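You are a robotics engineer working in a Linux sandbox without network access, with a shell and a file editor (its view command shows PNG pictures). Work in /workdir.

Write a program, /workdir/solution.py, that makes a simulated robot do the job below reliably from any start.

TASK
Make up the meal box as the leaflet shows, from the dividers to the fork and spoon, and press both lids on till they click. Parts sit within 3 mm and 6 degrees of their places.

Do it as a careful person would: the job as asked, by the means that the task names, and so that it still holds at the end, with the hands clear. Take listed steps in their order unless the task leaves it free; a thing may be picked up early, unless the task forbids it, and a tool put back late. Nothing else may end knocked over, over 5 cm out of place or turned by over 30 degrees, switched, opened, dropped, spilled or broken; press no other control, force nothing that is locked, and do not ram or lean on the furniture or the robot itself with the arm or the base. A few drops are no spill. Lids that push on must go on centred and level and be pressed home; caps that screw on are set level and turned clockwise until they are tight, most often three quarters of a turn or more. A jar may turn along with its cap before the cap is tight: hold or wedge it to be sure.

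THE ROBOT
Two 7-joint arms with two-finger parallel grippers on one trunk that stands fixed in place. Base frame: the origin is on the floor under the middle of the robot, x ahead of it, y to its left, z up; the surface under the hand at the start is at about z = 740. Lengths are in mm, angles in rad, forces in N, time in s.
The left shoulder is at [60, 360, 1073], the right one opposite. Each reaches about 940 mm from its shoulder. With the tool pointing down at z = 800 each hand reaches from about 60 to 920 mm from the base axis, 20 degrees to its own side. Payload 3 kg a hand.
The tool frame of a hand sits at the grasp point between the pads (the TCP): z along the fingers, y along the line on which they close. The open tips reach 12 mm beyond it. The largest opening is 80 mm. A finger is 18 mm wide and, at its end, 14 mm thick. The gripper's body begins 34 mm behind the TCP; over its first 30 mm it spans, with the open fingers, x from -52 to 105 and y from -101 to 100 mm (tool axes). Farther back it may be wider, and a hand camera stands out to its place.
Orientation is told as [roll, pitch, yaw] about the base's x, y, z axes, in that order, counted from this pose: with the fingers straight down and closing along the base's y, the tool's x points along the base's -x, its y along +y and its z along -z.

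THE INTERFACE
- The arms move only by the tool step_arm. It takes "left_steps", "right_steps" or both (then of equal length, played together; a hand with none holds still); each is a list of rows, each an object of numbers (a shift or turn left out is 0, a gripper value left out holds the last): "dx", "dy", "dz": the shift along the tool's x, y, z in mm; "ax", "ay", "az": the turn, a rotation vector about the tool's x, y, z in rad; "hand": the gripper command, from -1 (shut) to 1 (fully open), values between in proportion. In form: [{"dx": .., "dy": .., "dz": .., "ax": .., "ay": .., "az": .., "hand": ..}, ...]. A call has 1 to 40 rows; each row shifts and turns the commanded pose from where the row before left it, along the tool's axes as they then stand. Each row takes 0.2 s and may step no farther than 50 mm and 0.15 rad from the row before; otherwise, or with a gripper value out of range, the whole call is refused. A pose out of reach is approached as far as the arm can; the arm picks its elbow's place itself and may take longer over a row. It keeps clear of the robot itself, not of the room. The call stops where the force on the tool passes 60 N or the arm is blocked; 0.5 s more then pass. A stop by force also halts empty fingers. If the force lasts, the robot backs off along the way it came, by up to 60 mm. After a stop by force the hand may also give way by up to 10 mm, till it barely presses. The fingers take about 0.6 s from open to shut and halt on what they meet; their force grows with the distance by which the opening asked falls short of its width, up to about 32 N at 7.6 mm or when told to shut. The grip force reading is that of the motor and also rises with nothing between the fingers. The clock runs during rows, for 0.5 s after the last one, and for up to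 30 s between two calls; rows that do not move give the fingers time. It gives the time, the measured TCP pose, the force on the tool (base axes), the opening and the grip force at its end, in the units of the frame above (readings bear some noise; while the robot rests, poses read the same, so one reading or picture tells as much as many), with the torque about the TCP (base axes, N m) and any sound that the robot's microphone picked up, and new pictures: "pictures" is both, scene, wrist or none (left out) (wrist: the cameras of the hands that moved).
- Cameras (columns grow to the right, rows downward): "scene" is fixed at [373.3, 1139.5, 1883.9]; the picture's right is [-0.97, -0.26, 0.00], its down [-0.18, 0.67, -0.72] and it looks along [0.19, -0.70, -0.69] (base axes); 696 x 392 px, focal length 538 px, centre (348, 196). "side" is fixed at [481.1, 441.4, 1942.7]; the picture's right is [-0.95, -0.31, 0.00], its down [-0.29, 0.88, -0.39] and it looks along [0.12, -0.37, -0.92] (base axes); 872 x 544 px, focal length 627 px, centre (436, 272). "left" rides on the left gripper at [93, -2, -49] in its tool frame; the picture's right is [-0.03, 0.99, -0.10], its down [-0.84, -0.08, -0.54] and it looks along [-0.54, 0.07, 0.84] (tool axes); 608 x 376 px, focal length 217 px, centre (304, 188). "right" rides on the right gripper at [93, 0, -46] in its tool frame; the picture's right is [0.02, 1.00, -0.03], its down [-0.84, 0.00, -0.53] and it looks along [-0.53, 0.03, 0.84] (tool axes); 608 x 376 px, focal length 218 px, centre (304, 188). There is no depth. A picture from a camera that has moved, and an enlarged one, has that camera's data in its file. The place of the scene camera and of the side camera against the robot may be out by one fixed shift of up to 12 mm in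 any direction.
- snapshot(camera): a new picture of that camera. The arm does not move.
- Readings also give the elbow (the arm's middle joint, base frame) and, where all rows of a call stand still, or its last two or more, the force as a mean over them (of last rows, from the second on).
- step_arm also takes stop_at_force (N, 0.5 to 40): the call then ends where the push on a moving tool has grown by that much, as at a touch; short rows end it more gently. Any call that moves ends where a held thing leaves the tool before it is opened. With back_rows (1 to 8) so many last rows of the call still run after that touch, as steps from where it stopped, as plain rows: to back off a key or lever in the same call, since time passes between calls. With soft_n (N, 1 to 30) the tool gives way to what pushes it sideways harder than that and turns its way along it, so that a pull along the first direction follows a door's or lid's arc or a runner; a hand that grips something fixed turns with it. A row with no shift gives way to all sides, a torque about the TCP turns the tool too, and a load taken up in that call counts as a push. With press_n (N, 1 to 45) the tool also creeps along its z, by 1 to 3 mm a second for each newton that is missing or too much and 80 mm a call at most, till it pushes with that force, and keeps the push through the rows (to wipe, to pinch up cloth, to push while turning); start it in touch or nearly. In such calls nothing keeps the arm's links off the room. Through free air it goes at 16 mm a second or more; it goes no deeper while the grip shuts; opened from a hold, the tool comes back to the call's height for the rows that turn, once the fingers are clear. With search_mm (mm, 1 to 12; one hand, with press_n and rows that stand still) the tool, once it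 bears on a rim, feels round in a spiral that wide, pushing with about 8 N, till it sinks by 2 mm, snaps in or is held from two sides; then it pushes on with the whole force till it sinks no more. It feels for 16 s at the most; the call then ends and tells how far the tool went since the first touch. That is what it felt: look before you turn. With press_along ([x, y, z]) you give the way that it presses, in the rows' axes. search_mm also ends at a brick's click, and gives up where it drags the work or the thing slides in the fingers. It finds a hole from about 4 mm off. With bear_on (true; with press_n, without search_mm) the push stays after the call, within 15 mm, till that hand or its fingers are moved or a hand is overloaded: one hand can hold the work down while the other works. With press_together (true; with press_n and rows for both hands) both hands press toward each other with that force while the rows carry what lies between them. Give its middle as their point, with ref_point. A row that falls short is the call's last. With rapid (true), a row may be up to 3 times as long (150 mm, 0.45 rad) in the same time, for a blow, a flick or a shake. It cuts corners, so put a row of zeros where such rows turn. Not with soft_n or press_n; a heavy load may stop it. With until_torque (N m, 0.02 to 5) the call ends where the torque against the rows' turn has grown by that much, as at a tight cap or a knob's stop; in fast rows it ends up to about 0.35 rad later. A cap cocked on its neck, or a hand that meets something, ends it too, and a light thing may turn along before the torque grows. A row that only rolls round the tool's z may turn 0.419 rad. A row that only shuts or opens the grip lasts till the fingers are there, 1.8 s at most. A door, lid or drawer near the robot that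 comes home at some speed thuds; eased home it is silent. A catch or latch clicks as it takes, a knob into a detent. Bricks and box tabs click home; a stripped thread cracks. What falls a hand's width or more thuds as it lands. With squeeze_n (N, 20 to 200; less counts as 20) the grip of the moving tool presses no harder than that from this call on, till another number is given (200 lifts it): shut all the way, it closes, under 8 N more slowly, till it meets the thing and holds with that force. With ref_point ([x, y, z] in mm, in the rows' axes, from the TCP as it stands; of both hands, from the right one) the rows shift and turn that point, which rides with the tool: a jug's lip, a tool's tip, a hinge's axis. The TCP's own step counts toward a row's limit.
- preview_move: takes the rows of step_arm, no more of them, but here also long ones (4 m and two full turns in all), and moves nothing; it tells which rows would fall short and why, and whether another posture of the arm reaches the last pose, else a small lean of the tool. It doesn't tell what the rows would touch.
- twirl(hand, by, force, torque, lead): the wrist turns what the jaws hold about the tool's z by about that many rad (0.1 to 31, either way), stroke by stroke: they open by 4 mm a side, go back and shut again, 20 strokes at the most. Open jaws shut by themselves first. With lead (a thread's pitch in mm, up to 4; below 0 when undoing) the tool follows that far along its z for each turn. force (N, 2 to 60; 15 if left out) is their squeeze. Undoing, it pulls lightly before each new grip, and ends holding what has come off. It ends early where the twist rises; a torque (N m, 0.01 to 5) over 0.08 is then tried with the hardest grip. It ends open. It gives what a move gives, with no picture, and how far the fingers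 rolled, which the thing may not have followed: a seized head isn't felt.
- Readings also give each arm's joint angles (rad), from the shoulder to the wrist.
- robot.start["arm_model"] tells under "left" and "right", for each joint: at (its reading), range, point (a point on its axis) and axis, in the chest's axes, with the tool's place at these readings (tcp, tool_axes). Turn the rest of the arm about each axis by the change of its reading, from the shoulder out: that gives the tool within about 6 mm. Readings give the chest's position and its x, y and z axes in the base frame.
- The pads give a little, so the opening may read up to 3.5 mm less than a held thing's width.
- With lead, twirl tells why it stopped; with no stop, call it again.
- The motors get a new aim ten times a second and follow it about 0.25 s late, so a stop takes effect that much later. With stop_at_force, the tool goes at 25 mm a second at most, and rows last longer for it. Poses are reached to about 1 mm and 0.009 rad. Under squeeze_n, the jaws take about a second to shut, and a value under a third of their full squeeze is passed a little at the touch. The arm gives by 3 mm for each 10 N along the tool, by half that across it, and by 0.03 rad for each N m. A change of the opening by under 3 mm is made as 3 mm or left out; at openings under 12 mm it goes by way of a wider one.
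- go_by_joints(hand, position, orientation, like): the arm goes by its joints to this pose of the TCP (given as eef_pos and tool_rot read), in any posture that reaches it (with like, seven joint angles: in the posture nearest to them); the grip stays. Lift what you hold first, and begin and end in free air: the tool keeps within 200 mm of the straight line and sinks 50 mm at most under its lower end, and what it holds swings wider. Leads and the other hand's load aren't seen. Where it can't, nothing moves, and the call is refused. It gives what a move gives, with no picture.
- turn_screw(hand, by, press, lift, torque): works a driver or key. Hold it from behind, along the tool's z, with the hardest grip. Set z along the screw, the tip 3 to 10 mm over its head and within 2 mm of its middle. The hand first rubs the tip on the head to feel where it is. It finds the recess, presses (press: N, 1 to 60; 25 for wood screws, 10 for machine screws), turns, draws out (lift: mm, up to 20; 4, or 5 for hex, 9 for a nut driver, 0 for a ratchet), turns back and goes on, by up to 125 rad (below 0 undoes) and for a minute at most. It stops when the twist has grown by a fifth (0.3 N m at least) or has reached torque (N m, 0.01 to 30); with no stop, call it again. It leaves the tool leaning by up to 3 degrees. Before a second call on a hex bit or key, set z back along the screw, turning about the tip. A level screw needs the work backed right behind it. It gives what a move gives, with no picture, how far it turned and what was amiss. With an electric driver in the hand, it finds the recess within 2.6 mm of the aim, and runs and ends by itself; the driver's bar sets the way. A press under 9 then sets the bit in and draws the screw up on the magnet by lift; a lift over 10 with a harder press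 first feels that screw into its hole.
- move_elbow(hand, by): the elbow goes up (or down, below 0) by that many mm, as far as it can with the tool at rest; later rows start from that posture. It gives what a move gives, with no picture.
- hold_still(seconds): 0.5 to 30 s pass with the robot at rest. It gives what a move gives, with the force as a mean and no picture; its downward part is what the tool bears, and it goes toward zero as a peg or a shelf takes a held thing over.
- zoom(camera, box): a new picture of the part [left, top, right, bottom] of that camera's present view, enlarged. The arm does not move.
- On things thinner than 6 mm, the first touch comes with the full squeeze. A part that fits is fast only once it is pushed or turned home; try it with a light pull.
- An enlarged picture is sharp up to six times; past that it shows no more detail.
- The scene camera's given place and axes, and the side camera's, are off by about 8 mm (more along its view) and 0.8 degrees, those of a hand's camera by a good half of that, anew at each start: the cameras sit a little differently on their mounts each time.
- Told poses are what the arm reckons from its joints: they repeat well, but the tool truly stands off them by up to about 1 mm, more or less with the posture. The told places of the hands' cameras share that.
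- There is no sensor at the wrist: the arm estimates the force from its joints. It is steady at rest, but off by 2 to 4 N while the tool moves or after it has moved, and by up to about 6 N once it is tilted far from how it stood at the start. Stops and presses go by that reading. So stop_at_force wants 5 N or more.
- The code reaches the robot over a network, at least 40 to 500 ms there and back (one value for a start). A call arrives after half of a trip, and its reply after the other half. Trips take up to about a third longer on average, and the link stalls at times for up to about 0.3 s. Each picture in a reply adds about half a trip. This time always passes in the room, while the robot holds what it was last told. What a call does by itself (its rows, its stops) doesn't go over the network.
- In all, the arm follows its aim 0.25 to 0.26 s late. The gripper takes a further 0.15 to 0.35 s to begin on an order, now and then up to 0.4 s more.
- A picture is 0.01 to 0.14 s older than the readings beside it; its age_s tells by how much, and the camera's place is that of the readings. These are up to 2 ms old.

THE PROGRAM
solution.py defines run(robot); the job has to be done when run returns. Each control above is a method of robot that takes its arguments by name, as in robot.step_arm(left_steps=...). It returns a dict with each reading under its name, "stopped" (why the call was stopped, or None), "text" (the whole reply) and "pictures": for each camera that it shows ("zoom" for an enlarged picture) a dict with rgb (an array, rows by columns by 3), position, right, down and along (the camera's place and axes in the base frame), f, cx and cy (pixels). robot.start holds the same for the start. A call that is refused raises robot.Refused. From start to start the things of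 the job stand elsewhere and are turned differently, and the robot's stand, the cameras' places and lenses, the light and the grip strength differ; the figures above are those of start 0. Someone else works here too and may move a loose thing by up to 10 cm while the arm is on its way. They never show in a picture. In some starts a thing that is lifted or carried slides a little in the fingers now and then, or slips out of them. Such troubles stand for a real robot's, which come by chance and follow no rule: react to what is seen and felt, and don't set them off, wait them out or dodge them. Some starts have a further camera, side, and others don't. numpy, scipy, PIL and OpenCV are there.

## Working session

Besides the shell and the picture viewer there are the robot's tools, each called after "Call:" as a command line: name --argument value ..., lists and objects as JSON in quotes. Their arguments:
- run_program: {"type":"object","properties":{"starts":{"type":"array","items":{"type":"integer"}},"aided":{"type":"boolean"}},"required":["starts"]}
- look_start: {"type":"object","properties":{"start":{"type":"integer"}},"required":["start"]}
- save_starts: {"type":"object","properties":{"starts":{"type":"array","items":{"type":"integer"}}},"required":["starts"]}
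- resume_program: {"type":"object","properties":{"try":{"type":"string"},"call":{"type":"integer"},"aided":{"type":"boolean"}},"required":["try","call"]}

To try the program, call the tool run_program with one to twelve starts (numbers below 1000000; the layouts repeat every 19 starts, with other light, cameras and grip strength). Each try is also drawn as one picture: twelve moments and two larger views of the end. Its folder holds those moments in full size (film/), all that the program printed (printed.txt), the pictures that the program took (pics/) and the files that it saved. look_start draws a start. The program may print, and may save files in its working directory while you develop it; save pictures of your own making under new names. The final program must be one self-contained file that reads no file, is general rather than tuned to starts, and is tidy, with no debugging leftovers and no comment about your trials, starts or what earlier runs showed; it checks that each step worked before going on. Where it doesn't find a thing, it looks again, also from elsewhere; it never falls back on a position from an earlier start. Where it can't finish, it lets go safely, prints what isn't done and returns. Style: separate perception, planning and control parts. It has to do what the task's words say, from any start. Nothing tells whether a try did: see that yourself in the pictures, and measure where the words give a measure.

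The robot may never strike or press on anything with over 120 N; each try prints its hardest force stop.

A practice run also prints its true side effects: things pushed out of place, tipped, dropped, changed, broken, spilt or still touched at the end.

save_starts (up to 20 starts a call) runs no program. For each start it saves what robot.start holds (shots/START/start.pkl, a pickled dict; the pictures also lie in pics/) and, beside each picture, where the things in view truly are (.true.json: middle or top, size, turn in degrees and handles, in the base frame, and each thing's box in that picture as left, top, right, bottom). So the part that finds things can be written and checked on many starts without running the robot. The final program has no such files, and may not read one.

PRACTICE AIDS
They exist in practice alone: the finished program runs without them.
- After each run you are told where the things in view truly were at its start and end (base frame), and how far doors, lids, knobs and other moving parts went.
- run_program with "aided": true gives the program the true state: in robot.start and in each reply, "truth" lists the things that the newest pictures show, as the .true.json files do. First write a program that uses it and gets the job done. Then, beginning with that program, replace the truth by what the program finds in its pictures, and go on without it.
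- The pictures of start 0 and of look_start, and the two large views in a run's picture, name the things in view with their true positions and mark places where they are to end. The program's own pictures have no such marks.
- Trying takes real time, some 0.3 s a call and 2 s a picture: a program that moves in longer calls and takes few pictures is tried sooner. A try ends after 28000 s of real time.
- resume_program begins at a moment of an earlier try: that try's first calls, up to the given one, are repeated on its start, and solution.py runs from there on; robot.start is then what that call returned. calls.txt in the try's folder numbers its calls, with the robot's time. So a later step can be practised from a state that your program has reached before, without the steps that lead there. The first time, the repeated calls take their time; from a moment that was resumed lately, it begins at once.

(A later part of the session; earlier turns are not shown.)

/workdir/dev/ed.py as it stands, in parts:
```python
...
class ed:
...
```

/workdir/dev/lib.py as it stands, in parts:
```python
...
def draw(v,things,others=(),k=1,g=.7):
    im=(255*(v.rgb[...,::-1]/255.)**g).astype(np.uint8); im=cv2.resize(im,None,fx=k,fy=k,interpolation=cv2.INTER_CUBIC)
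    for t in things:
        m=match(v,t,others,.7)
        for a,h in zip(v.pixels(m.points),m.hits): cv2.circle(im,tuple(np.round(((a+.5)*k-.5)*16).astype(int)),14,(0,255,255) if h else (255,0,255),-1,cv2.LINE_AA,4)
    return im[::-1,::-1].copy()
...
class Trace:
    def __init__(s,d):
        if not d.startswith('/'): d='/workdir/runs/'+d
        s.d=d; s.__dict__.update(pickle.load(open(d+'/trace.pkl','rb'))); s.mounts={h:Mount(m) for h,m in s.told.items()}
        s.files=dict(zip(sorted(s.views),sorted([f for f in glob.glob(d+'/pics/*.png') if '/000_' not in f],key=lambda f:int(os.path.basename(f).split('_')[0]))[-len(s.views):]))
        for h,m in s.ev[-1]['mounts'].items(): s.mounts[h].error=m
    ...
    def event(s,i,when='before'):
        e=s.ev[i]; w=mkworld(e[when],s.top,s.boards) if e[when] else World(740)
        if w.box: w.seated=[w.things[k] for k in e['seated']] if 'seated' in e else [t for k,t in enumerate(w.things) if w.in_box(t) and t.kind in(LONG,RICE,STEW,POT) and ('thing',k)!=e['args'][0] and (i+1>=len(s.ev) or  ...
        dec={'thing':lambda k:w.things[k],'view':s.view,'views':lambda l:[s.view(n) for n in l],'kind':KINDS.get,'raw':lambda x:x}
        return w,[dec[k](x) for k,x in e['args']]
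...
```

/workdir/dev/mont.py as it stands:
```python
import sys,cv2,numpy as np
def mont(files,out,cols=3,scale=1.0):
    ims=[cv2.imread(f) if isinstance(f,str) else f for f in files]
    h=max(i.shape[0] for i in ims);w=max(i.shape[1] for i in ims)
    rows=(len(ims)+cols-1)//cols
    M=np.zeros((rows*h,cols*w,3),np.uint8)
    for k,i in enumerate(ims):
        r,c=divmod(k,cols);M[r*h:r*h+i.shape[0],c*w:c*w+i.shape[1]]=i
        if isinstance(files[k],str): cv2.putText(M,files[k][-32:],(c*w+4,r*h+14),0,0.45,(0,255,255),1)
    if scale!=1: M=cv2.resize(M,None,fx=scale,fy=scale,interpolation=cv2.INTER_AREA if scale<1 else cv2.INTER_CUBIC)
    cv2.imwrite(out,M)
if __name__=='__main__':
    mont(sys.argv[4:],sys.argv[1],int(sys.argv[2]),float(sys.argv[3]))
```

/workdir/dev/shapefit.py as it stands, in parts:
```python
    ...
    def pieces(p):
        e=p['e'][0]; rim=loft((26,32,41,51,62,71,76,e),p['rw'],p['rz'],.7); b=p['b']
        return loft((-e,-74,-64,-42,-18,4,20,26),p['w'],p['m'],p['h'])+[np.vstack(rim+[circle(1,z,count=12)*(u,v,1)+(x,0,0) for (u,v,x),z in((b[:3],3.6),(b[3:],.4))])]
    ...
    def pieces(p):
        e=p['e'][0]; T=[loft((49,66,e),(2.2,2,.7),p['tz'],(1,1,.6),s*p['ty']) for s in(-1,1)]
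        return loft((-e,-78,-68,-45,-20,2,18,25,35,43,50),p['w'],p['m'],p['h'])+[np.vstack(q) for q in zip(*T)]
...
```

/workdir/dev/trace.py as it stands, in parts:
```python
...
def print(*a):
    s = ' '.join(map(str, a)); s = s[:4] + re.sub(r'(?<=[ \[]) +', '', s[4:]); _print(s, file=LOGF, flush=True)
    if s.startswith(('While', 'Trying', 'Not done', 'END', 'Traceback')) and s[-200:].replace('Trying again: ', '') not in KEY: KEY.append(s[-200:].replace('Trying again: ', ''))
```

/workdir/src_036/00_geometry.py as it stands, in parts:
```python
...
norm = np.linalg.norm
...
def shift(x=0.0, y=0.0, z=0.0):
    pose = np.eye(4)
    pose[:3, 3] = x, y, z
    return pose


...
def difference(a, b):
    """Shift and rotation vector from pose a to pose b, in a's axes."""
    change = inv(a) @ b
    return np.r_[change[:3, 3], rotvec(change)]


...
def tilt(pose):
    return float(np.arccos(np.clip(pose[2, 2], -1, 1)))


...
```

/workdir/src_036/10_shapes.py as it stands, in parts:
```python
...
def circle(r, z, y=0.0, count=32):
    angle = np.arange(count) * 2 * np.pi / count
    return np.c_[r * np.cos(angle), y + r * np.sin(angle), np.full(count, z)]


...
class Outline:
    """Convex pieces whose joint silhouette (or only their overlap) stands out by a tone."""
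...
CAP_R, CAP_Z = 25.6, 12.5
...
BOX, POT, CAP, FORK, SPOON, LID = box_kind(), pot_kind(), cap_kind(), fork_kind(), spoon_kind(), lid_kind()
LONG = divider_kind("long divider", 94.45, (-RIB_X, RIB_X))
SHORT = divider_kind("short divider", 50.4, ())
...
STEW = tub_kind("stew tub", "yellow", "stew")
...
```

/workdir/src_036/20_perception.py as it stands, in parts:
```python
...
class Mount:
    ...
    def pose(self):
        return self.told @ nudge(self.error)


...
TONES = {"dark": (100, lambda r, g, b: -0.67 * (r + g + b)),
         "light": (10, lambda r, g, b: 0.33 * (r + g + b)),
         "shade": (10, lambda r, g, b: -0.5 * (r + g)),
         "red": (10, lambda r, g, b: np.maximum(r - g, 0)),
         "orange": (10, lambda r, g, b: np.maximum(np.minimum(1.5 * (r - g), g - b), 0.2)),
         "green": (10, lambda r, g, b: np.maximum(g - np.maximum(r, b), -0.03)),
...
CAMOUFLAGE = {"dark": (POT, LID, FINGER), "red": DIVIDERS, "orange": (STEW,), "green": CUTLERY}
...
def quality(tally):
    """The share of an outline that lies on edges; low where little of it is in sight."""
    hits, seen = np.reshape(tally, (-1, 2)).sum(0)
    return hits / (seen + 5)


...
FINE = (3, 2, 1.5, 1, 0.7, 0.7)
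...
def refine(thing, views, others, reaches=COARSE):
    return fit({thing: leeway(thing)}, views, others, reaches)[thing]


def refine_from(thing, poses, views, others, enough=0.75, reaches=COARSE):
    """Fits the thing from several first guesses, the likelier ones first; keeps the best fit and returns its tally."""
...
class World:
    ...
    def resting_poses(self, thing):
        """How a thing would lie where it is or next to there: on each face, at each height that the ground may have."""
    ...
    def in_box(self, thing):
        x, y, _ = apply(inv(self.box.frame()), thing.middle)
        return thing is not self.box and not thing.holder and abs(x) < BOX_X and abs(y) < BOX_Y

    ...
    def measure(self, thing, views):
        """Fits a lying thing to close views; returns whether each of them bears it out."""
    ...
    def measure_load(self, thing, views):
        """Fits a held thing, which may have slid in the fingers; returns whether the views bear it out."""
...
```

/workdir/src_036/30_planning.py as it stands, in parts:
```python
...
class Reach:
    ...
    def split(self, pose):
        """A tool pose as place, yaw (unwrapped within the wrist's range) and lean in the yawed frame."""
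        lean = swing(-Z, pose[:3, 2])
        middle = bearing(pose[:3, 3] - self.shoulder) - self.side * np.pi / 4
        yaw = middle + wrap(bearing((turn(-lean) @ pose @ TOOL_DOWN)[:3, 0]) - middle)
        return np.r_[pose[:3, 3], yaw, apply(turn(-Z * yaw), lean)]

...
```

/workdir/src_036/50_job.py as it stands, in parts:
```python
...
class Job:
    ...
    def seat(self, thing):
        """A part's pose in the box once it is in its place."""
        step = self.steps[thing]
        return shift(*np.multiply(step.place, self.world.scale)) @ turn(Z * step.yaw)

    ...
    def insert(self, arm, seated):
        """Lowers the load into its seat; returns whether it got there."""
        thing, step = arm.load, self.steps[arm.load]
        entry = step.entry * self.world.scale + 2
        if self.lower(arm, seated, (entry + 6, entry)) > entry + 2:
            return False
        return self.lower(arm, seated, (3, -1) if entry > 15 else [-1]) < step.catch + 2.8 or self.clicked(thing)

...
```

View /workdir/view/a.png

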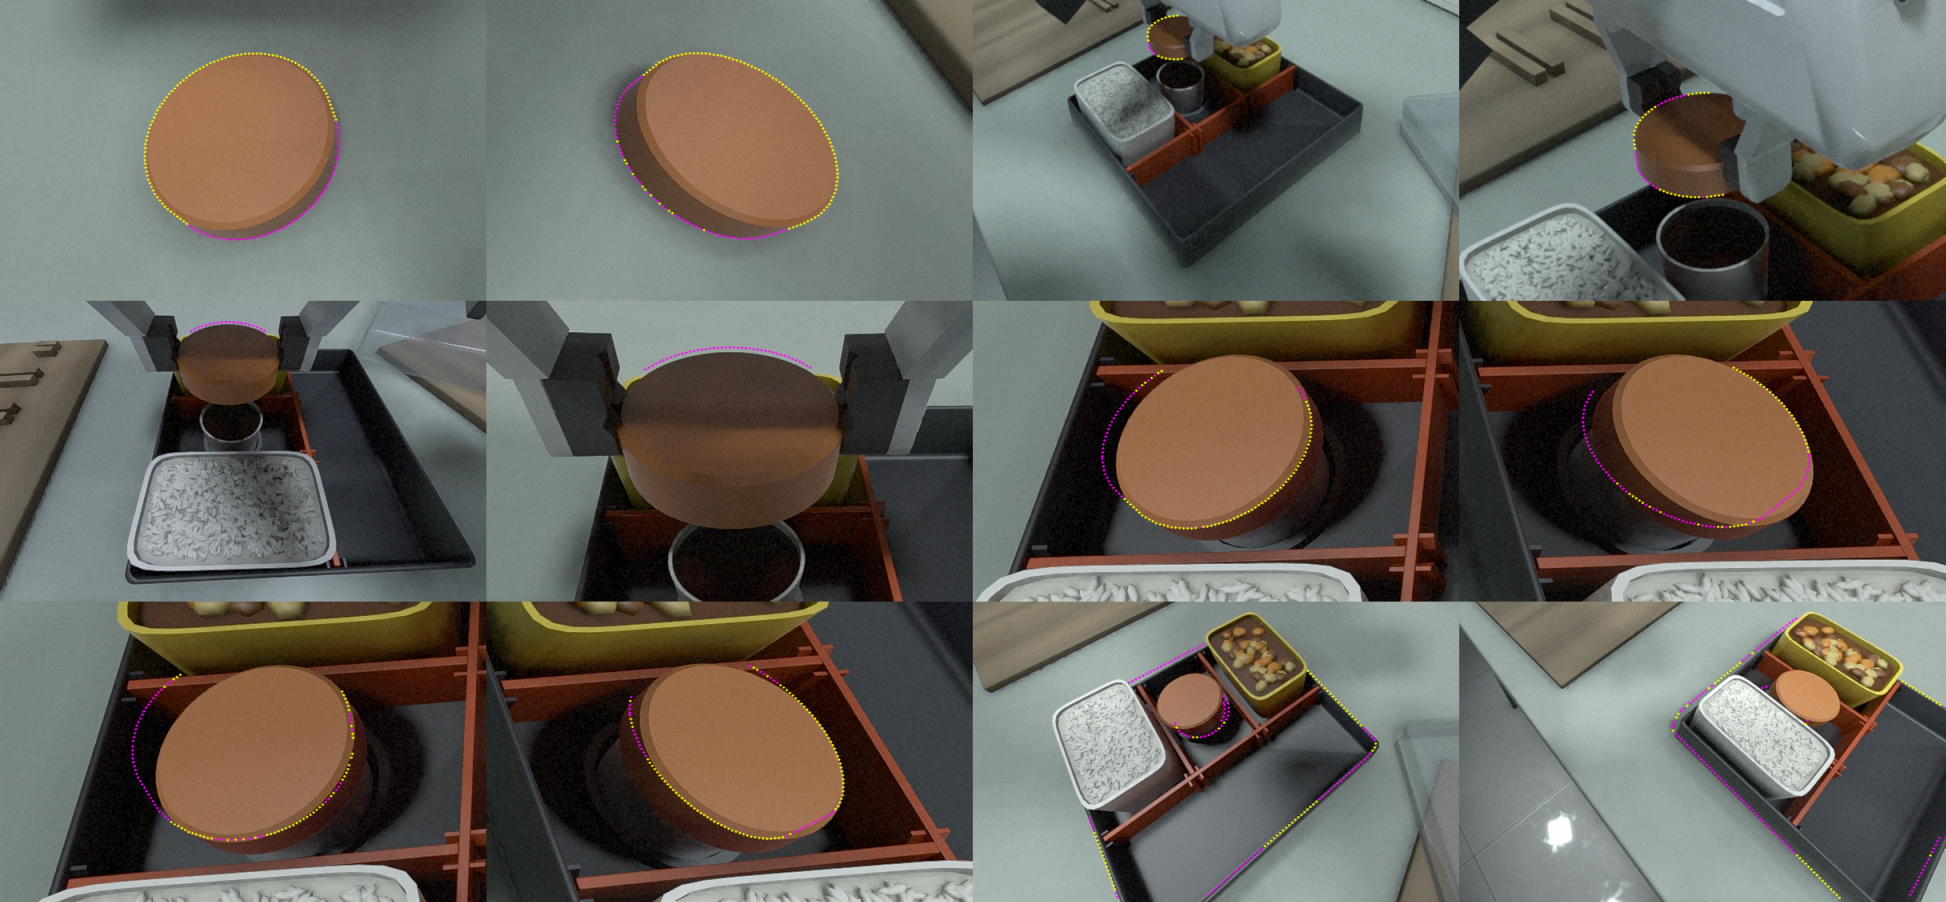

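```bash
cd /workdir && sed -n '/^def colour_maps/,/^def level_map/p;/^def unhidden/,/^class Match/p' src/20_perception.py; sed -n '/^class Outline/,$p' src/10_shapes.py
```

```text
def colour_maps(view):
    """How much each pixel has each colour, judged against the table as the picture shows it."""
    logs = np.log(cv2.GaussianBlur(view.rgb.astype(np.float32), (0, 0), 0.6) + 8)
    sample = logs[::4, ::4].reshape(-1, 3)
    sample = sample[sample[:, 2] >= np.percentile(sample[:, 2], 60)]
    logs -= np.median(sample, axis=0)
    light, u, v = logs.mean(2), logs[..., 0] - logs[..., 1], logs[..., 1] - logs[..., 2]
    grey = ramp(np.abs(u + v), 0.32, 0.16)
    detail = np.abs(light - cv2.GaussianBlur(light, (0, 0), 2))
    rough = cv2.medianBlur(cv2.blur(detail, (3, 3)), 5)
    return {
        "red": ramp(u - 0.25 * np.maximum(v, 0), 0.35, 0.55) * ramp(logs[..., 0], -1.5, -1.1),
        "orange": ramp(u + v, 0.55, 0.8) * ramp(v, 0.15, 0.3) * ramp(u, 0.25, 0.38),
        "green": ramp(v - u, 0.35, 0.65) * ramp(-u, 0.05, 0.2),
        "dark": ramp(-light, 0.4, 0.8) * ramp(u + v, 0.35, 0.2) * ramp(-u, 0.3, 0.15),
        "sauce": ramp(-light, 0.8, 1.4) * ramp(-logs[..., 0], 0.7, 1.1),
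        "rice": grey * ramp(light, -0.6, -0.3) * (ramp(light, -0.1, 0.3) + ramp(rough, 0.012, 0.035)) / 2,
        "stew": ramp(u + v, 0.2, 0.4) * ramp(u, -0.1, 0.05) * ramp(rough, 0.025, 0.06),
        "print": ramp(-light, -0.1, 0.8),
        "light": np.clip(light, -1.5, 0.3),
        "board": ramp(u + v, 0.12, 0.25),
    }


def level_map(views, images, masks, corner, shape, grain):
def unhidden(view, points, tone, others):
    """Which outline points (camera frame) are neither hidden by another thing nor camouflaged."""
    clear = np.ones(len(points), bool)
    rays = points / norm(points, axis=1, keepdims=True)
    camera = view.camera
    for other in others:
        to_other = inv(other.frame(view.tools)) @ camera
        body = other.kind.opaque or other.kind.body
        middle = apply(inv(to_other), (body.low + body.high) / 2)
        near = clear & (middle @ middle - (rays @ middle) ** 2 < (other.radius + 2) ** 2)
        if near.any():
            ends = points[near] + rays[near] * (300 if other.kind in CAMOUFLAGE.get(tone, ()) else -3)
            clear[near] = ~body.hides(to_other[:3, 3], apply(to_other, ends), 0.8)
    return clear


def find_edges(view, pixels, normals, tone, reach):
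    """How far along each normal the tone falls off, and by how much."""
    steps = np.arange(-reach - 3, reach + 4.0)
    profile = 0.0
    for aside in (-1.5, 0, 1.5):
        at = pixels[:, None] + steps[:, None] * normals[:, None] + aside * (normals[:, ::-1] * (-1, 1))[:, None]
        profile = profile + cv2.remap(view.rgb, at.astype(np.float32), None, cv2.INTER_LINEAR,
                                      borderMode=cv2.BORDER_REPLICATE) / 3
    offset, measure = TONES[tone]
    level = measure(*np.moveaxis(np.log(profile + offset), -1, 0))
    drop = (level[:, 1:-5] + level[:, 2:-4] - level[:, 4:-2] - level[:, 5:-1]) / 2
    if tone == "any":
        drop = np.minimum(np.abs(drop), 0.2 + 0.1 * np.abs(drop))
    rows = np.arange(len(pixels))
    best = np.argmax(drop * np.exp(-0.5 * (steps[3:-3] / reach) ** 2), axis=1)
    window = profile[rows[:, None], best[:, None] + np.arange(7)]
    slope = np.maximum((np.diff(window, axis=1) * (window[:, 5] - window[:, 1])[:, None]).sum(2), 0) ** 2 + 1e-9
    return steps[3:-3][best] + slope @ (np.arange(6) - 2.5) / slope.sum(1), drop[rows, best]


@dataclass
class Match:
class Outline:
    """Convex pieces whose joint silhouette (or only their overlap) stands out by a tone."""
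    tone: str
    pieces: list
    overlap: bool = False


@dataclass(eq=False)
class Pattern:
    """Points of a thing that show a colour and points round them that do not, for a first search."""
    colour: str
    grain: float
    on: np.ndarray
    off: np.ndarray


@dataclass(eq=False)
class Kind:
    name: str
    body: Body
    outlines: list
    pattern: Pattern = None
    folds: int = 1                      # how many times it looks the same in one turn about z; 0 if round
    faces: tuple = (np.eye(4),)         # the ways in which it can lie on a level surface
    scales: bool = True                 # whether it shares the size factor of the set
    opaque: Body = None                 # what blocks the view, if not the whole body


FLOOR = 4.2
WALL = 3.0
BOX_X, BOX_Y, BOX_Z = 98.0, 90.0, 30.0
RING_Y, RING_Z = 36.0, 9.3
DIVIDER_Z, RIB_X = 24.7, 29.5
TUB_X, TUB_Y, TUB_Z = 28.8, 46.6, 43.7
POT_R, POT_Z, POT_TAPER = 22.15, 33.85, 0.079
CAP_R, CAP_Z = 25.6, 12.5
COVER_Z, HANDLE_Y, HANDLE_Z = 36.0, 6.72, 57.8
BOARD_Z, BLOCK_Z = 9.5, 18.5


def box_kind():
    arc = np.linspace(0, np.pi / 2, 4)
    rings = [(1.5 * (1 - np.cos(t)), BOX_Z - 1.5 * (1 - np.sin(t))) for t in arc]
    rings += [(0.77 + 2.5 * (1 - np.cos(t)), 2.5 * (1 - np.sin(t))) for t in arc]
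    shell = np.vstack([oblong(BOX_X - inset, BOX_Y - inset, 5.8 - inset, z) for inset, z in rings])
    pieces = [grid((-BOX_X, BOX_X), (-BOX_Y, BOX_Y), (0, FLOOR))]
    for side in (-1, 1):
        pieces += [grid((side * BOX_X, side * (BOX_X - WALL)), (-BOX_Y, BOX_Y), (0, BOX_Z)),
                   grid((-BOX_X, BOX_X), (side * BOX_Y, side * (BOX_Y - WALL)), (0, BOX_Z))]
    outlines = [Outline("dark", [shell]), Outline("light", [circle(24.7, RING_Z, RING_Y)]),
                Outline("dark", [circle(21.25, RING_Z, RING_Y)])]
    on = np.vstack([border(80, 76, 18), border(60, 66, 18)])
    return Kind("box", Body(pieces, 8), outlines, Pattern("dark", 6, on, border(118, 114, 18)))


def divider_kind(name, half_length, ribs):
    pieces = [np.vstack([grid((-half_length, half_length), (-1.4, 1.4), (2.5, DIVIDER_Z)),
                         grid((2.2 - half_length, half_length - 2.2), (-1.4, 1.4), [0])])]
    pieces += [grid((x + 2 * side, x + 5 * side), (-5.46, 5.46), (0, 23.7)) for x in ribs for side in (-1, 1)]
    along = np.linspace(4 - half_length, half_length - 4, 11)
    ends = np.outer((-1, 1), half_length + np.array([6, 10, 14])).ravel()
    off = np.vstack([grid(along, (-12, 12), [12]), grid(along, [0], (-8, 33)), grid(ends, [0], (6, 12, 18))])
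    flat = shift(z=5.46 if ribs else 1.4) @ turn(X * np.pi / 2)
    return Kind(name, Body(pieces), [Outline("red", pieces)], Pattern("red", 2.5, grid(along, [0], (5, 12, 20)), off),
                folds=2, faces=(np.eye(4), flat))


def tub_kind(name, tone, colour):
    rim = oblong(TUB_X, TUB_Y, 11.5, TUB_Z)
    outlines = [Outline(tone, [rim]), Outline("shade", [oblong(27.15, 44.05, 10.75, TUB_Z)])]
    on = np.vstack([border(22, 39, 42), border(10, 25, 42, 4)])
    return Kind(name, Body([np.vstack([rim, oblong(26.3, 42.9, 10, 0)])]), outlines,
                Pattern(colour, 3, on, border(39, 57, 42)), folds=2)


def pot_kind():
    shell = np.vstack([circle(POT_R, POT_Z), circle(19.6, 1.7), circle(18, 0)])
    sauce = Outline("dark", [circle(21.0, POT_Z), circle(21.05, POT_Z - 3.3)], overlap=True)
    on = np.vstack([circle(15, 31, count=12), circle(7, 31, count=6)])
    return Kind("sauce pot", Body([shell]), [sauce, Outline("any", [shell])],
                Pattern("sauce", 3, on, circle(26, 33, count=16)), folds=0)


def cap_kind():
    shell = np.vstack([circle(CAP_R, 0), circle(CAP_R, CAP_Z - 1.5), circle(CAP_R - 1.5, CAP_Z)])
    on = np.vstack([circle(21, 9, count=12), circle(10, 9, count=6)])
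    return Kind("pot lid", Body([shell]), [Outline("orange", [shell])],
                Pattern("orange", 3, on, circle(32, 9, count=16)), folds=0)


def cutlery_kind(name, pieces, on, off):
    over = shift(z=12) @ turn(X * np.pi)
    mirrored = [np.vstack([points, np.multiply(points, (1, -1, 1))]) for points in (on, off)]
    return Kind(name, Body(pieces), [Outline("green", pieces)], Pattern("green", 2.5, *mirrored),
                faces=(np.eye(4), over))


def fork_kind():
    pieces = loft((-82.2, -78, -68, -45, -20, 2, 18, 25, 35, 43, 50),
                  (3.2, 6.6, 7.1, 6.4, 5, 3.8, 4, 6.7, 11.6, 12.6, 12.7),
                  (1.8, 1.7, 1.85, 4.1, 7.4, 9.5, 8.35, 5.7, 3.6, 2.2, 2.1),
                  (0.9, 2.3, 1.9, 1.9, 2.1, 2.8, 2.1, 1.55, 1.15, 1, 1))
    tines = [loft((49, 66, 82.2), (2.2, 2, 0.7), (1.4, 4.05, 10.1), (1, 1, 0.6), side * np.array([10.25, 9.45, 9.05]))
             for side in (-1, 1)]
    pieces += [np.vstack(pair) for pair in zip(*tines)]
    on = [(-76, 2, 2), (-60, 2, 3), (-45, 1, 5), (-25, 0, 8), (-5, 0, 10), (15, 0, 9), (30, 3, 4), (38, 7, 3),
          (46, 8, 2), (46, 2, 2), (58, 3, 2), (68, 3, 4)]
    off = [(-89, 0, 2), (-70, 12, 2), (-55, 12, 4), (-40, 11, 5), (-15, 10, 8), (10, 9, 9), (22, 12, 7), (42, 17, 2),
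           (52, 17, 2), (62, 16, 3), (89, 4, 9)]
    return cutlery_kind("fork", pieces, on, off)


def spoon_kind():
    pieces = loft((-79, -74, -64, -42, -18, 4, 20, 26), (3.45, 6.75, 7.15, 6.45, 5, 3.85, 4.1, 6),
                  (2.1, 1.65, 2, 4.1, 7.5, 9.8, 9.2, 7.8), (1.2, 1.9, 1.9, 1.9, 2.25, 2.25, 2.25, 1.6))
    rim = loft((26, 32, 41, 51, 62, 71, 76, 79), (6.3, 12.25, 16.35, 17.55, 15.6, 11.55, 7.5, 2.5),
               (8.4, 8.5, 8.7, 8.9, 9.15, 9.35, 9.25, 9.3), 0.7)
    belly = [circle(1, z, count=12) * (a, b, 1) + (51, 0, 0) for a, b, z in ((19, 12.1, 3.6), (8, 5, 0.4))]
    on = [(-73, 2, 2), (-60, 2, 3), (-45, 1, 5), (-25, 0, 8), (-5, 0, 10), (15, 0, 9), (33, 6, 7), (42, 13, 8),
          (51, 14, 8), (60, 12, 8), (70, 6, 8), (60, 0, 6)]
    off = [(-85, 0, 2), (-70, 12, 2), (-55, 12, 4), (-40, 11, 5), (-15, 10, 8), (10, 9, 9), (20, 11, 9), (42, 22, 8),
           (60, 21, 8), (76, 14, 8), (84, 3, 9)]
    return cutlery_kind("spoon", pieces + [np.vstack(rim + belly)], on, off)


def lid_kind():
    handle = np.vstack([oblong(34.7 - inset, HANDLE_Y - inset, 2.5 - inset, z)
                        for inset, z in ((0, 37.2), (0, HANDLE_Z - 2.4), (2.3, HANDLE_Z))])
    cover = grid((-101.5, 101.5), (-93.5, 93.5), (0, COVER_Z))
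    along = np.linspace(-29, 29, 7)
    off = np.vstack([grid(along, (-18, 18), [50]), grid((-45, 45), (-6, 0, 6), [50]), border(60, 40, 50, 3)])
    return Kind("box lid", Body([cover, handle], 6), [Outline("dark", [handle])],
                Pattern("dark", 3, grid(along, (-3, 3), (42, 53)), off), folds=2, opaque=Body([handle]))


def leaflet_kind():
    def face(x, z):
        points = grid(x, [0], z)
        return points + np.outer(points[:, 2] * 0.577 - 96.5, Y)

    wedge = np.vstack([face((-210, 210), (0, 265)), grid((-210, 210), [96.5], [0])])
    on = np.vstack([face((-120, -100, -80, 80, 100, 120), (30, 55)), face((-170, -130, -70, -30, 50), [105]),
                    face((-150, -50, 50), [193])])
    off = face((-190, -165, -35, -10, 10, 35, 165, 190), (20, 50))
    return Kind("leaflet", Body([wedge], 40), [], Pattern("print", 8, on, off), scales=False)


BOX, POT, CAP, FORK, SPOON, LID = box_kind(), pot_kind(), cap_kind(), fork_kind(), spoon_kind(), lid_kind()
LONG = divider_kind("long divider", 94.45, (-RIB_X, RIB_X))
SHORT = divider_kind("short divider", 50.4, ())
RICE = tub_kind("rice tub", "white", "rice")
STEW = tub_kind("stew tub", "yellow", "stew")
LEAFLET = leaflet_kind()
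DIVIDERS, CUTLERY = (LONG, SHORT), (FORK, SPOON)

# The hand in its tool frame; a finger has its own frame, with the pad's face at y = 0.
TIP, TIP_R, PAD_TOP, FINGER_Y, WRIST = 12.45, 4.3, -5.0, 13.8, 207.0
PAD = np.vstack([oblong(8.76, 12.0, TIP_R, y)[:, [0, 2, 1]] for y in (0, 9.44)]) + (0, 0, TIP - 12.0)
PAD[:, 2] = np.maximum(PAD[:, 2], PAD_TOP)
FINGER = Kind("finger",
              Body([grid((-9, 9), (0, 14.2), (-5, TIP)),
                    np.vstack([grid((-9, 9), (0, 14.2), [-5]), grid((-10.5, 10.5), (2, 25), (-23, -36))])], 2.5),
              [Outline("dark", [PAD])], scales=False)
PALM = Kind("hand", Body([np.vstack([grid((-14, 14), (-94, 94), [-33]), grid((-22, 22), (-102, 102), [-42]),
                                     grid((-32, 32), (-102, 102), [-95])]),
                          grid((-53, -25), (-16, 16), (-44, -95)), grid((80, 114), (-25, 25), (-39, -95)),
                          grid((20, 90), (-22, 22), (-62, -100)),
                          np.vstack([circle(48, z, count=12) for z in (-95, -260)])], 7), [], scales=False)
```

```bash
cd /workdir && sed -n '/^TONES/,/^def silhouette/p' src/20_perception.py; grep -n -B3 "^TONES" src/20_perception.py | head -5; cd runs; for d in 03[1-356]_*; do grep -h "measure pot lid\|measure_load pot lid" $d/trace.txt | head -4 | sed 's/.*pot l://' | awk -F, '{s="";for(i=1;i<=NF;i++){split($i,a,"/");s=s a[1] (i<NF?",":"")};printf "%s ",s}'; echo -n "${d#*start} | "; done | fold -w 200
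```

```text
TONES = {"dark": (100, lambda r, g, b: -0.67 * (r + g + b)),
         "light": (10, lambda r, g, b: 0.33 * (r + g + b)),
         "shade": (10, lambda r, g, b: -0.5 * (r + g)),
         "red": (10, lambda r, g, b: np.maximum(r - g, 0)),
         "orange": (10, lambda r, g, b: np.maximum(np.minimum(1.5 * (r - g), g - b), 0.2)),
         "green": (10, lambda r, g, b: np.maximum(g - np.maximum(r, b), -0.03)),
         "white": (10, lambda r, g, b: 0.5 * g + 0.8 * b),
         "yellow": (10, lambda r, g, b: 0.2 * r + 1.1 * g - 0.8 * b),
         "any": (10, lambda r, g, b: 0.3 * g + b - 0.4 * r)}
# The things before which an outline of a tone does not stand out.
CAMOUFLAGE = {"dark": (POT, LID, FINGER), "red": DIVIDERS, "orange": (STEW,), "green": CUTLERY}


def silhouette(view, pieces, overlap, spacing=5.0):
178-# ---- Outlines and their fit ----------------------------------------------------------
179-
180-# For each tone: what is added to red, green and blue before taking their logarithms, and its measure from these.
181:TONES = {"dark": (100, lambda r, g, b: -0.67 * (r + g + b)),
98,87 91,89 96,94,100,100 93,91 19 | 83,94 0,0,97,94 68,93 89,91 51 | 99,100 100,86,98,89 89,93 91,76 52 | 90,99 96,100,100,89 95,93 95,95 54 | 84,94 100,79,100,100 94,98 93,95 59 | 99,99 3,1,13,7 93,
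87 98,89 61 | 67,44 4,4,22,13 92,96 84,98 62 | 100,100 91,96,89,94 96,96 91,96 64 | 76,67 5,2,11,33 93,92 98,96 65 | 61,84 0,0,98,97 88,99 96,89 66 | 100,99 100,100,100,100 98,78 95,83 71 | 100,93 100
,86,100,94 87,95 91,91 67 | 95,97 0,4,8,9 100,92 86,96 69 | 87,94 67,83,97,95 93,95 96,95 70 | 98,100 97,100,100,99 94,94 83,93 72 | 78,83 10,6,0,8 83,98 88,91 73 | 81,79 5,4,0,0 75,88 86,90 75 | 92,7
8 100,91,95,77 92,94 94,93 76 | 91,97 5,0,15,10 72,82 68,86 77 | 76,72 3,1,16,2 70,92 64,97 79 | 100,99 3,3,10,5 93,85 93,94 80 | 57,81 10,4,0,0 42,81 22,84 81 | 57,58 0,6,3,3 83,74 80,62 97 | 85,74 9
3,79,100,92 100,99 100,98 116 | 100,99 6,8,4,7 0,4,19,17 100,99 82 | 98,99 100,100,94,96 99,99 100,99 83 | 73,90 100,100,98,90 99,100 100,98 84 | 78,85 75,74,98,99 99,99 98,100 85 | 98,94 95,98,100,91
 100,100 100,100 86 | 87 | 94,86 99,100 0,3,13,17 99,98 88 | 90,92 71,100,95,90 100,100 100,99 89 | 99,100 0,2,0,0 4,2,6,3 100,100 90 | 100,100 97,100,97,100 100,98 100,99 91 | 86,88 96,100,100,73 100
,100 100,100 92 | 82,85 99,100 100,100,100,100 100,99 100 | 99,100 100,92,100,89 99,99 99,99 101 | 100,92 92,100,100,93 100,99 99,100 102 | 103 | 61,78 0,0,100,100 100,99 98,100 104 | 95,99 95,85,97,9
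3 100,99 100,100 105 | 91,94 78,95,100,100 100,100,97,100 50,100,100,100 106 | 56,48 0,0,3,4 69,46 78,42 94 | 88,74 0,0,37,34 72,100 81,100 95 | 100,100 94,100,100,100 94,100,100,100 100,99 96 | 91,89
 100,100,87,99 98,99 100,99 98 | 100,100 100,100,100,97 100,100 100,100 99 | 92,98 100,100,74,89 100,100 100,99 103 | 93,88 0,2,14,9 100,99 98,100 107 | 79,90 100,100,94,88 99,100 99,100 108 | 99,96 1
1,4,0,0 56,67 42,78 109 | 98,99 100,100,100,100 99,99 99,100 110 | 73,93 83,88 5,2,0,0 100,100 111 | 62,61 24,17,0,0 65,38 48,74 113 | 90,71 4,8,10,3 92,99 96,98 114 | 100,100 100,100,98,98 100,100 10
0,100 115 | 90,83 79,91,98,95 99,99 99,99 117 | 100,100 88,98,95,93 100,99 99,100 118 | 53,62 8,3,3,4 87,91 74,26 119 | 
```

```bash
cd /workdir/dev && cat > capreg.py <<'E'
from lib import *
import lib
shell=CAP.outlines[0].pieces[0]
top=circle(CAP_R-1.5,CAP_Z)
def orange(fl,k=1.5): return (10, lambda r,g,b: np.maximum(np.minimum(k*(r-g),g-b),fl))
TONES.update(o0=orange(.2),o1=orange(.05),o2=(20,lambda r,g,b: np.clip(np.minimum(1.5*(r-g),g-b),0.02,.3)*1.5),
  lit=(10,lambda r,g,b: np.minimum(r,g+.4)), warm=(20,lambda r,g,b:np.clip(r-b,0.05,.6)*.7), warm2=(20,lambda r,g,b:.8*r+.1*g-.7*b))
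V=dict(now=None,old=[('o0',shell)],low=[('o1',shell)],clip=[('o2',shell)],oldtop=[('o0',shell),('lit',top)],lowtop=[('o1',shell),('lit',top)],cliptop=[('o2',shell),('lit',top)],warmtop=[('warm',shell),('lit',top)],warm2top=[('warm2',shell),('lit',top)],lowany=[('o1',shell),('any',top)],anyany=[('any',shell),('any',top)])
for k in('o0','o1','o2','warm','warm2'): CAMOUFLAGE[k]=(STEW,)
CAMOUFLAGE['warm']=(STEW,LONG,SHORT)
names=sys.argv[1:]; R={n:collections.defaultdict(list) for n in names}; now=CAP.outlines
for dd in sorted(glob.glob('/workdir/runs/03[1-35-9]_*')):
    if not os.path.exists(dd+'/trace.pkl'): continue
    t=Trace(dd); cnt=collections.Counter()
    for i,e in enumerate(t.ev):
        if e['name'] not in('measure','measure_load') or e['before'][e['args'][0][1]][0]!='pot lid': continue
        w,(th,vs)=t.event(i); kind='held' if th.holder else 'box' if w.in_box(th) else 'lying'; cnt[kind]+=1
        if cnt[kind]>(2 if kind=='box' else 1): continue
        p0=th.pose
        for n in names:
            CAP.outlines=[Outline(a,[b]) for a,b in V[n]] if V[n] else now; th.pose=p0
            if kind=='held': refine_from(th,[p0,shift(4,0,5)@p0],vs,w.things,1)
            else: w.measure(th,vs)
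            q=quality(refine(replace(th),vs,[o for o in w.things if o is not th],FINE[-1:]))
            if kind=='held': d=difference(p0,th.pose); dz,ti=norm(d[:3]),57*norm(d[3:5])
            else:
                h=th.pose[2,3]-w.table; ti=57*tilt(th.pose); dz=abs(h-32.4*w.scale-.5) if kind=='box' else min(abs(h),abs(h-9.3))
            R[n][kind].append((q,dz,ti,dd[-12:]+':%d'%i))
for n in names:
    for kind,r in R[n].items():
        a=np.array([x[:3] for x in r]); print(f"{n:9}{kind:6} n{len(r)} q p5/50 {np.percentile(a[:,0],[0,5,50])} dz 50/90/max {np.percentile(a[:,1],[50,90,100])} tilt {np.percentile(a[:,2],[50,90,100])}", r[a[:,2].argmax()][3] if kind!='lying' else '')
E
(python3 capreg.py old low clip oldtop lowany > c0.txt 2>&1 &); python3 capreg.py lowtop cliptop warmtop warm2top anyany > c1.txt 2>&1; sleep 5; cat c0.txt c1.txt
```

```text
old      lying  n57 q p5/50 [0.52 0.57 0.89] dz 50/90/max [0.53 2.69 3.98] tilt [ 0.32 13.98 18.1 ] 
old      held   n57 q p5/50 [0.28 0.36 0.75] dz 50/90/max [0.45 1.25 3.16] tilt [0.38 0.78 2.33] /031_start65:65
old      box    n114 q p5/50 [0.25 0.6  0.93] dz 50/90/max [0.6  1.27 5.57] tilt [ 0.47  1.17 14.3 ] 036_start109:64
low      lying  n57 q p5/50 [0.83 0.88 0.97] dz 50/90/max [0.53 2.65 3.94] tilt [ 0.34 14.05 18.06] 
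low      held   n57 q p5/50 [0.49 0.54 0.91] dz 50/90/max [0.42 1.04 3.06] tilt [0.43 0.72 2.41] /031_start65:65
low      box    n114 q p5/50 [0.6  0.8  0.97] dz 50/90/max [0.59 1.24 5.49] tilt [ 0.48  1.19 13.81] 036_start113:65
clip     lying  n57 q p5/50 [0.21 0.92 0.98] dz 50/90/max [0.49 2.64 3.98] tilt [ 0.35 14.06 18.05] 
clip     held   n57 q p5/50 [0.52 0.56 0.9 ] dz 50/90/max [0.42 0.93 3.05] tilt [0.39 0.73 2.51] /031_start65:65
clip     box    n114 q p5/50 [0.57 0.78 0.94] dz 50/90/max [0.6  1.24 5.3 ] tilt [ 0.48  1.24 13.66] 036_start113:65
oldtop   lying  n57 q p5/50 [0.57 0.71 0.88] dz 50/90/max [0.47 2.58 3.85] tilt [ 0.23 14.09 17.93] 
oldtop   held   n57 q p5/50 [0.3  0.32 0.5 ] dz 50/90/max [0.71 1.81 3.43] tilt [1.06 4.09 7.65] /032_start80:59
oldtop   box    n114 q p5/50 [0.44 0.63 0.9 ] dz 50/90/max [0.65 1.17 1.91] tilt [0.43 1.71 8.94] 036_start113:65
lowany   lying  n57 q p5/50 [0.88 0.89 0.95] dz 50/90/max [0.4  2.56 3.8 ] tilt [ 0.19 14.22 17.95] 
lowany   held   n57 q p5/50 [0.57 0.65 0.84] dz 50/90/max [0.53 1.7  2.89] tilt [0.5  2.18 3.09] /031_start19:64
lowany   box    n114 q p5/50 [0.53 0.72 0.96] dz 50/90/max [0.64 1.22 1.91] tilt [0.43 1.77 9.25] 036_start113:65
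lowtop   lying  n57 q p5/50 [0.75 0.79 0.93] dz 50/90/max [0.46 2.57 3.83] tilt [ 0.21 14.09 17.91] 
lowtop   held   n57 q p5/50 [0.39 0.42 0.55] dz 50/90/max [0.65 1.85 3.13] tilt [0.64 2.88 3.32] /032_start97:59
lowtop   box    n114 q p5/50 [0.48 0.66 0.93] dz 50/90/max [0.67 1.21 3.17] tilt [ 0.42  1.61 13.3 ] 036_start113:65
cliptop  lying  n57 q p5/50 [0.49 0.79 0.95] dz 50/90/max [0.42 2.55 3.88] tilt [ 0.23 14.09 17.91] 
cliptop  held   n57 q p5/50 [0.4  0.44 0.55] dz 50/90/max [0.61 1.92 3.13] tilt [0.63 2.89 3.26] 035_start100:65
cliptop  box    n114 q p5/50 [0.46 0.64 0.91] dz 50/90/max [0.67 1.21 1.89] tilt [0.43 1.78 9.61] 036_start113:65
warmtop  lying  n57 q p5/50 [0.52 0.79 0.95] dz 50/90/max [0.42 2.54 3.89] tilt [ 0.22 14.08 17.93] 
warmtop  held   n57 q p5/50 [0.39 0.43 0.53] dz 50/90/max [1.17 2.28 3.43] tilt [2.46 3.06 3.94] /033_start86:59
warmtop  box    n114 q p5/50 [0.57 0.62 0.91] dz 50/90/max [0.71 1.19 1.95] tilt [0.51 2.4  6.35] /032_start76:61
warm2top lying  n57 q p5/50 [0.79 0.81 0.95] dz 50/90/max [0.46 2.56 3.82] tilt [ 0.2  14.08 17.91] 
warm2top held   n57 q p5/50 [0.35 0.44 0.54] dz 50/90/max [0.6  1.77 3.12] tilt [0.69 3.14 4.57] /032_start69:65
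warm2top box    n114 q p5/50 [0.61 0.66 0.93] dz 50/90/max [0.68 1.19 1.9 ] tilt [0.41 1.71 6.18] /032_start76:64
anyany   lying  n57 q p5/50 [0.81 0.92 0.97] dz 50/90/max [0.38 2.58 3.79] tilt [ 0.2  14.15 17.94] 
anyany   held   n57 q p5/50 [0.71 0.72 0.86] dz 50/90/max [0.5  0.89 3.53] tilt [0.4  1.2  3.68] /035_start95:60
anyany   box    n114 q p5/50 [0.65 0.75 0.97] dz 50/90/max [0.65 1.2  1.9 ] tilt [ 0.35  1.6  10.62] 036_start113:65
```

```bash
cd /workdir/dev && sed -n '/^def tilted_guesses/,/^def beyond_edge/p' ../src/20_perception.py; cat > e1.py <<'E'
from ed import ed
e=ed('perception')
e("g - b), 0.2)),","g - b), 0.05)),")
e('''    def measure(self, thing, views):
        """Fits a lying thing to close views; returns whether each of them bears it out."""''','''    def measure(self, thing, views, seat=None):
        """Fits a lying thing, which may have a seat in the box, to close views; returns whether they bear it out."""''')
e('''+ self.resting_poses(thing)
        tally =''','''+ self.resting_poses(thing)
        if seat is not None and self.in_box(thing):
            guesses.insert(1, self.box.pose @ seat)
        tally =''')
e=ed('job')
e("if not world.measure(subject, views[subject]):","if not world.measure(subject, views[subject], self.seat(subject) if subject in self.steps else None):")
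E
python3 e1.py; sed -i 's/else: w.measure(th,vs)/else: w.measure(th,vs,shift(0,36*w.scale,32.4*w.scale))/' capreg.py
cat >> capreg.py <<'E'
n=names[0]; ims=[]
for kind in('box','held','lying'):
  for q,dz,ti,s in sorted(R[n][kind])[:4 if kind=='box' else 1]:
    d,i=s.strip('/').split(':'); t=Trace(d); w,(th,vs)=t.event(int(i)); CAP.outlines=[Outline(a,[b]) for a,b in V[n]] if V[n] else now
    w.measure_load(th,vs) if th.holder else w.measure(th,vs,shift(0,36*w.scale,32.4*w.scale)); print(s,round(q,2),round(dz,1),round(ti,1)); ims+=[draw(v,[th],w.things) for v in (vs[1::2] if th.holder else vs)]
mont(ims,'/workdir/view/a.png',4,.7)
E
python3 capreg.py now lowany
```

```text
def tilted_guesses(thing):
    """The thing's pose, and the same as if it lay on a board's edge."""
    angle = min(0.25, 12 / thing.radius)
    axes = [sign * thing.pose[:3, k] for k in (1, 0) if leeway(thing)[3 + k] > 0.1 for sign in (1, -1)]
    return [thing.pose] + [about(thing.middle, turn(axis * angle)) @ thing.pose for axis in axes]


def beyond_edge(brightness):
now      lying  n57 q p5/50 [0.83 0.88 0.97] dz 50/90/max [0.53 2.65 3.94] tilt [ 0.34 14.05 18.06] 
now      held   n57 q p5/50 [0.49 0.54 0.91] dz 50/90/max [0.42 1.04 3.06] tilt [0.43 0.72 2.41] /031_start65:65
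now      box    n114 q p5/50 [0.73 0.81 0.97] dz 50/90/max [0.59 1.19 2.31] tilt [0.48 1.18 1.64] /032_start81:68
lowany   lying  n57 q p5/50 [0.88 0.9  0.95] dz 50/90/max [0.4  2.56 3.8 ] tilt [ 0.19 14.22 17.95] 
lowany   held   n57 q p5/50 [0.57 0.65 0.84] dz 50/90/max [0.53 1.7  2.89] tilt [0.5  2.18 3.09] /031_start19:64
lowany   box    n114 q p5/50 [0.65 0.73 0.96] dz 50/90/max [0.64 1.2  1.91] tilt [0.43 1.69 4.03] 036_start111:68
/032_start81:68 0.73 0.5 1.6
/032_start97:65 0.75 0.1 0.8
/032_start81:65 0.77 0.5 1.3
/031_start51:83 0.77 0.1 0.5
/032_start77:64 0.49 0.7 0.5
/032_start79:58 0.83 0.2 0.2
```

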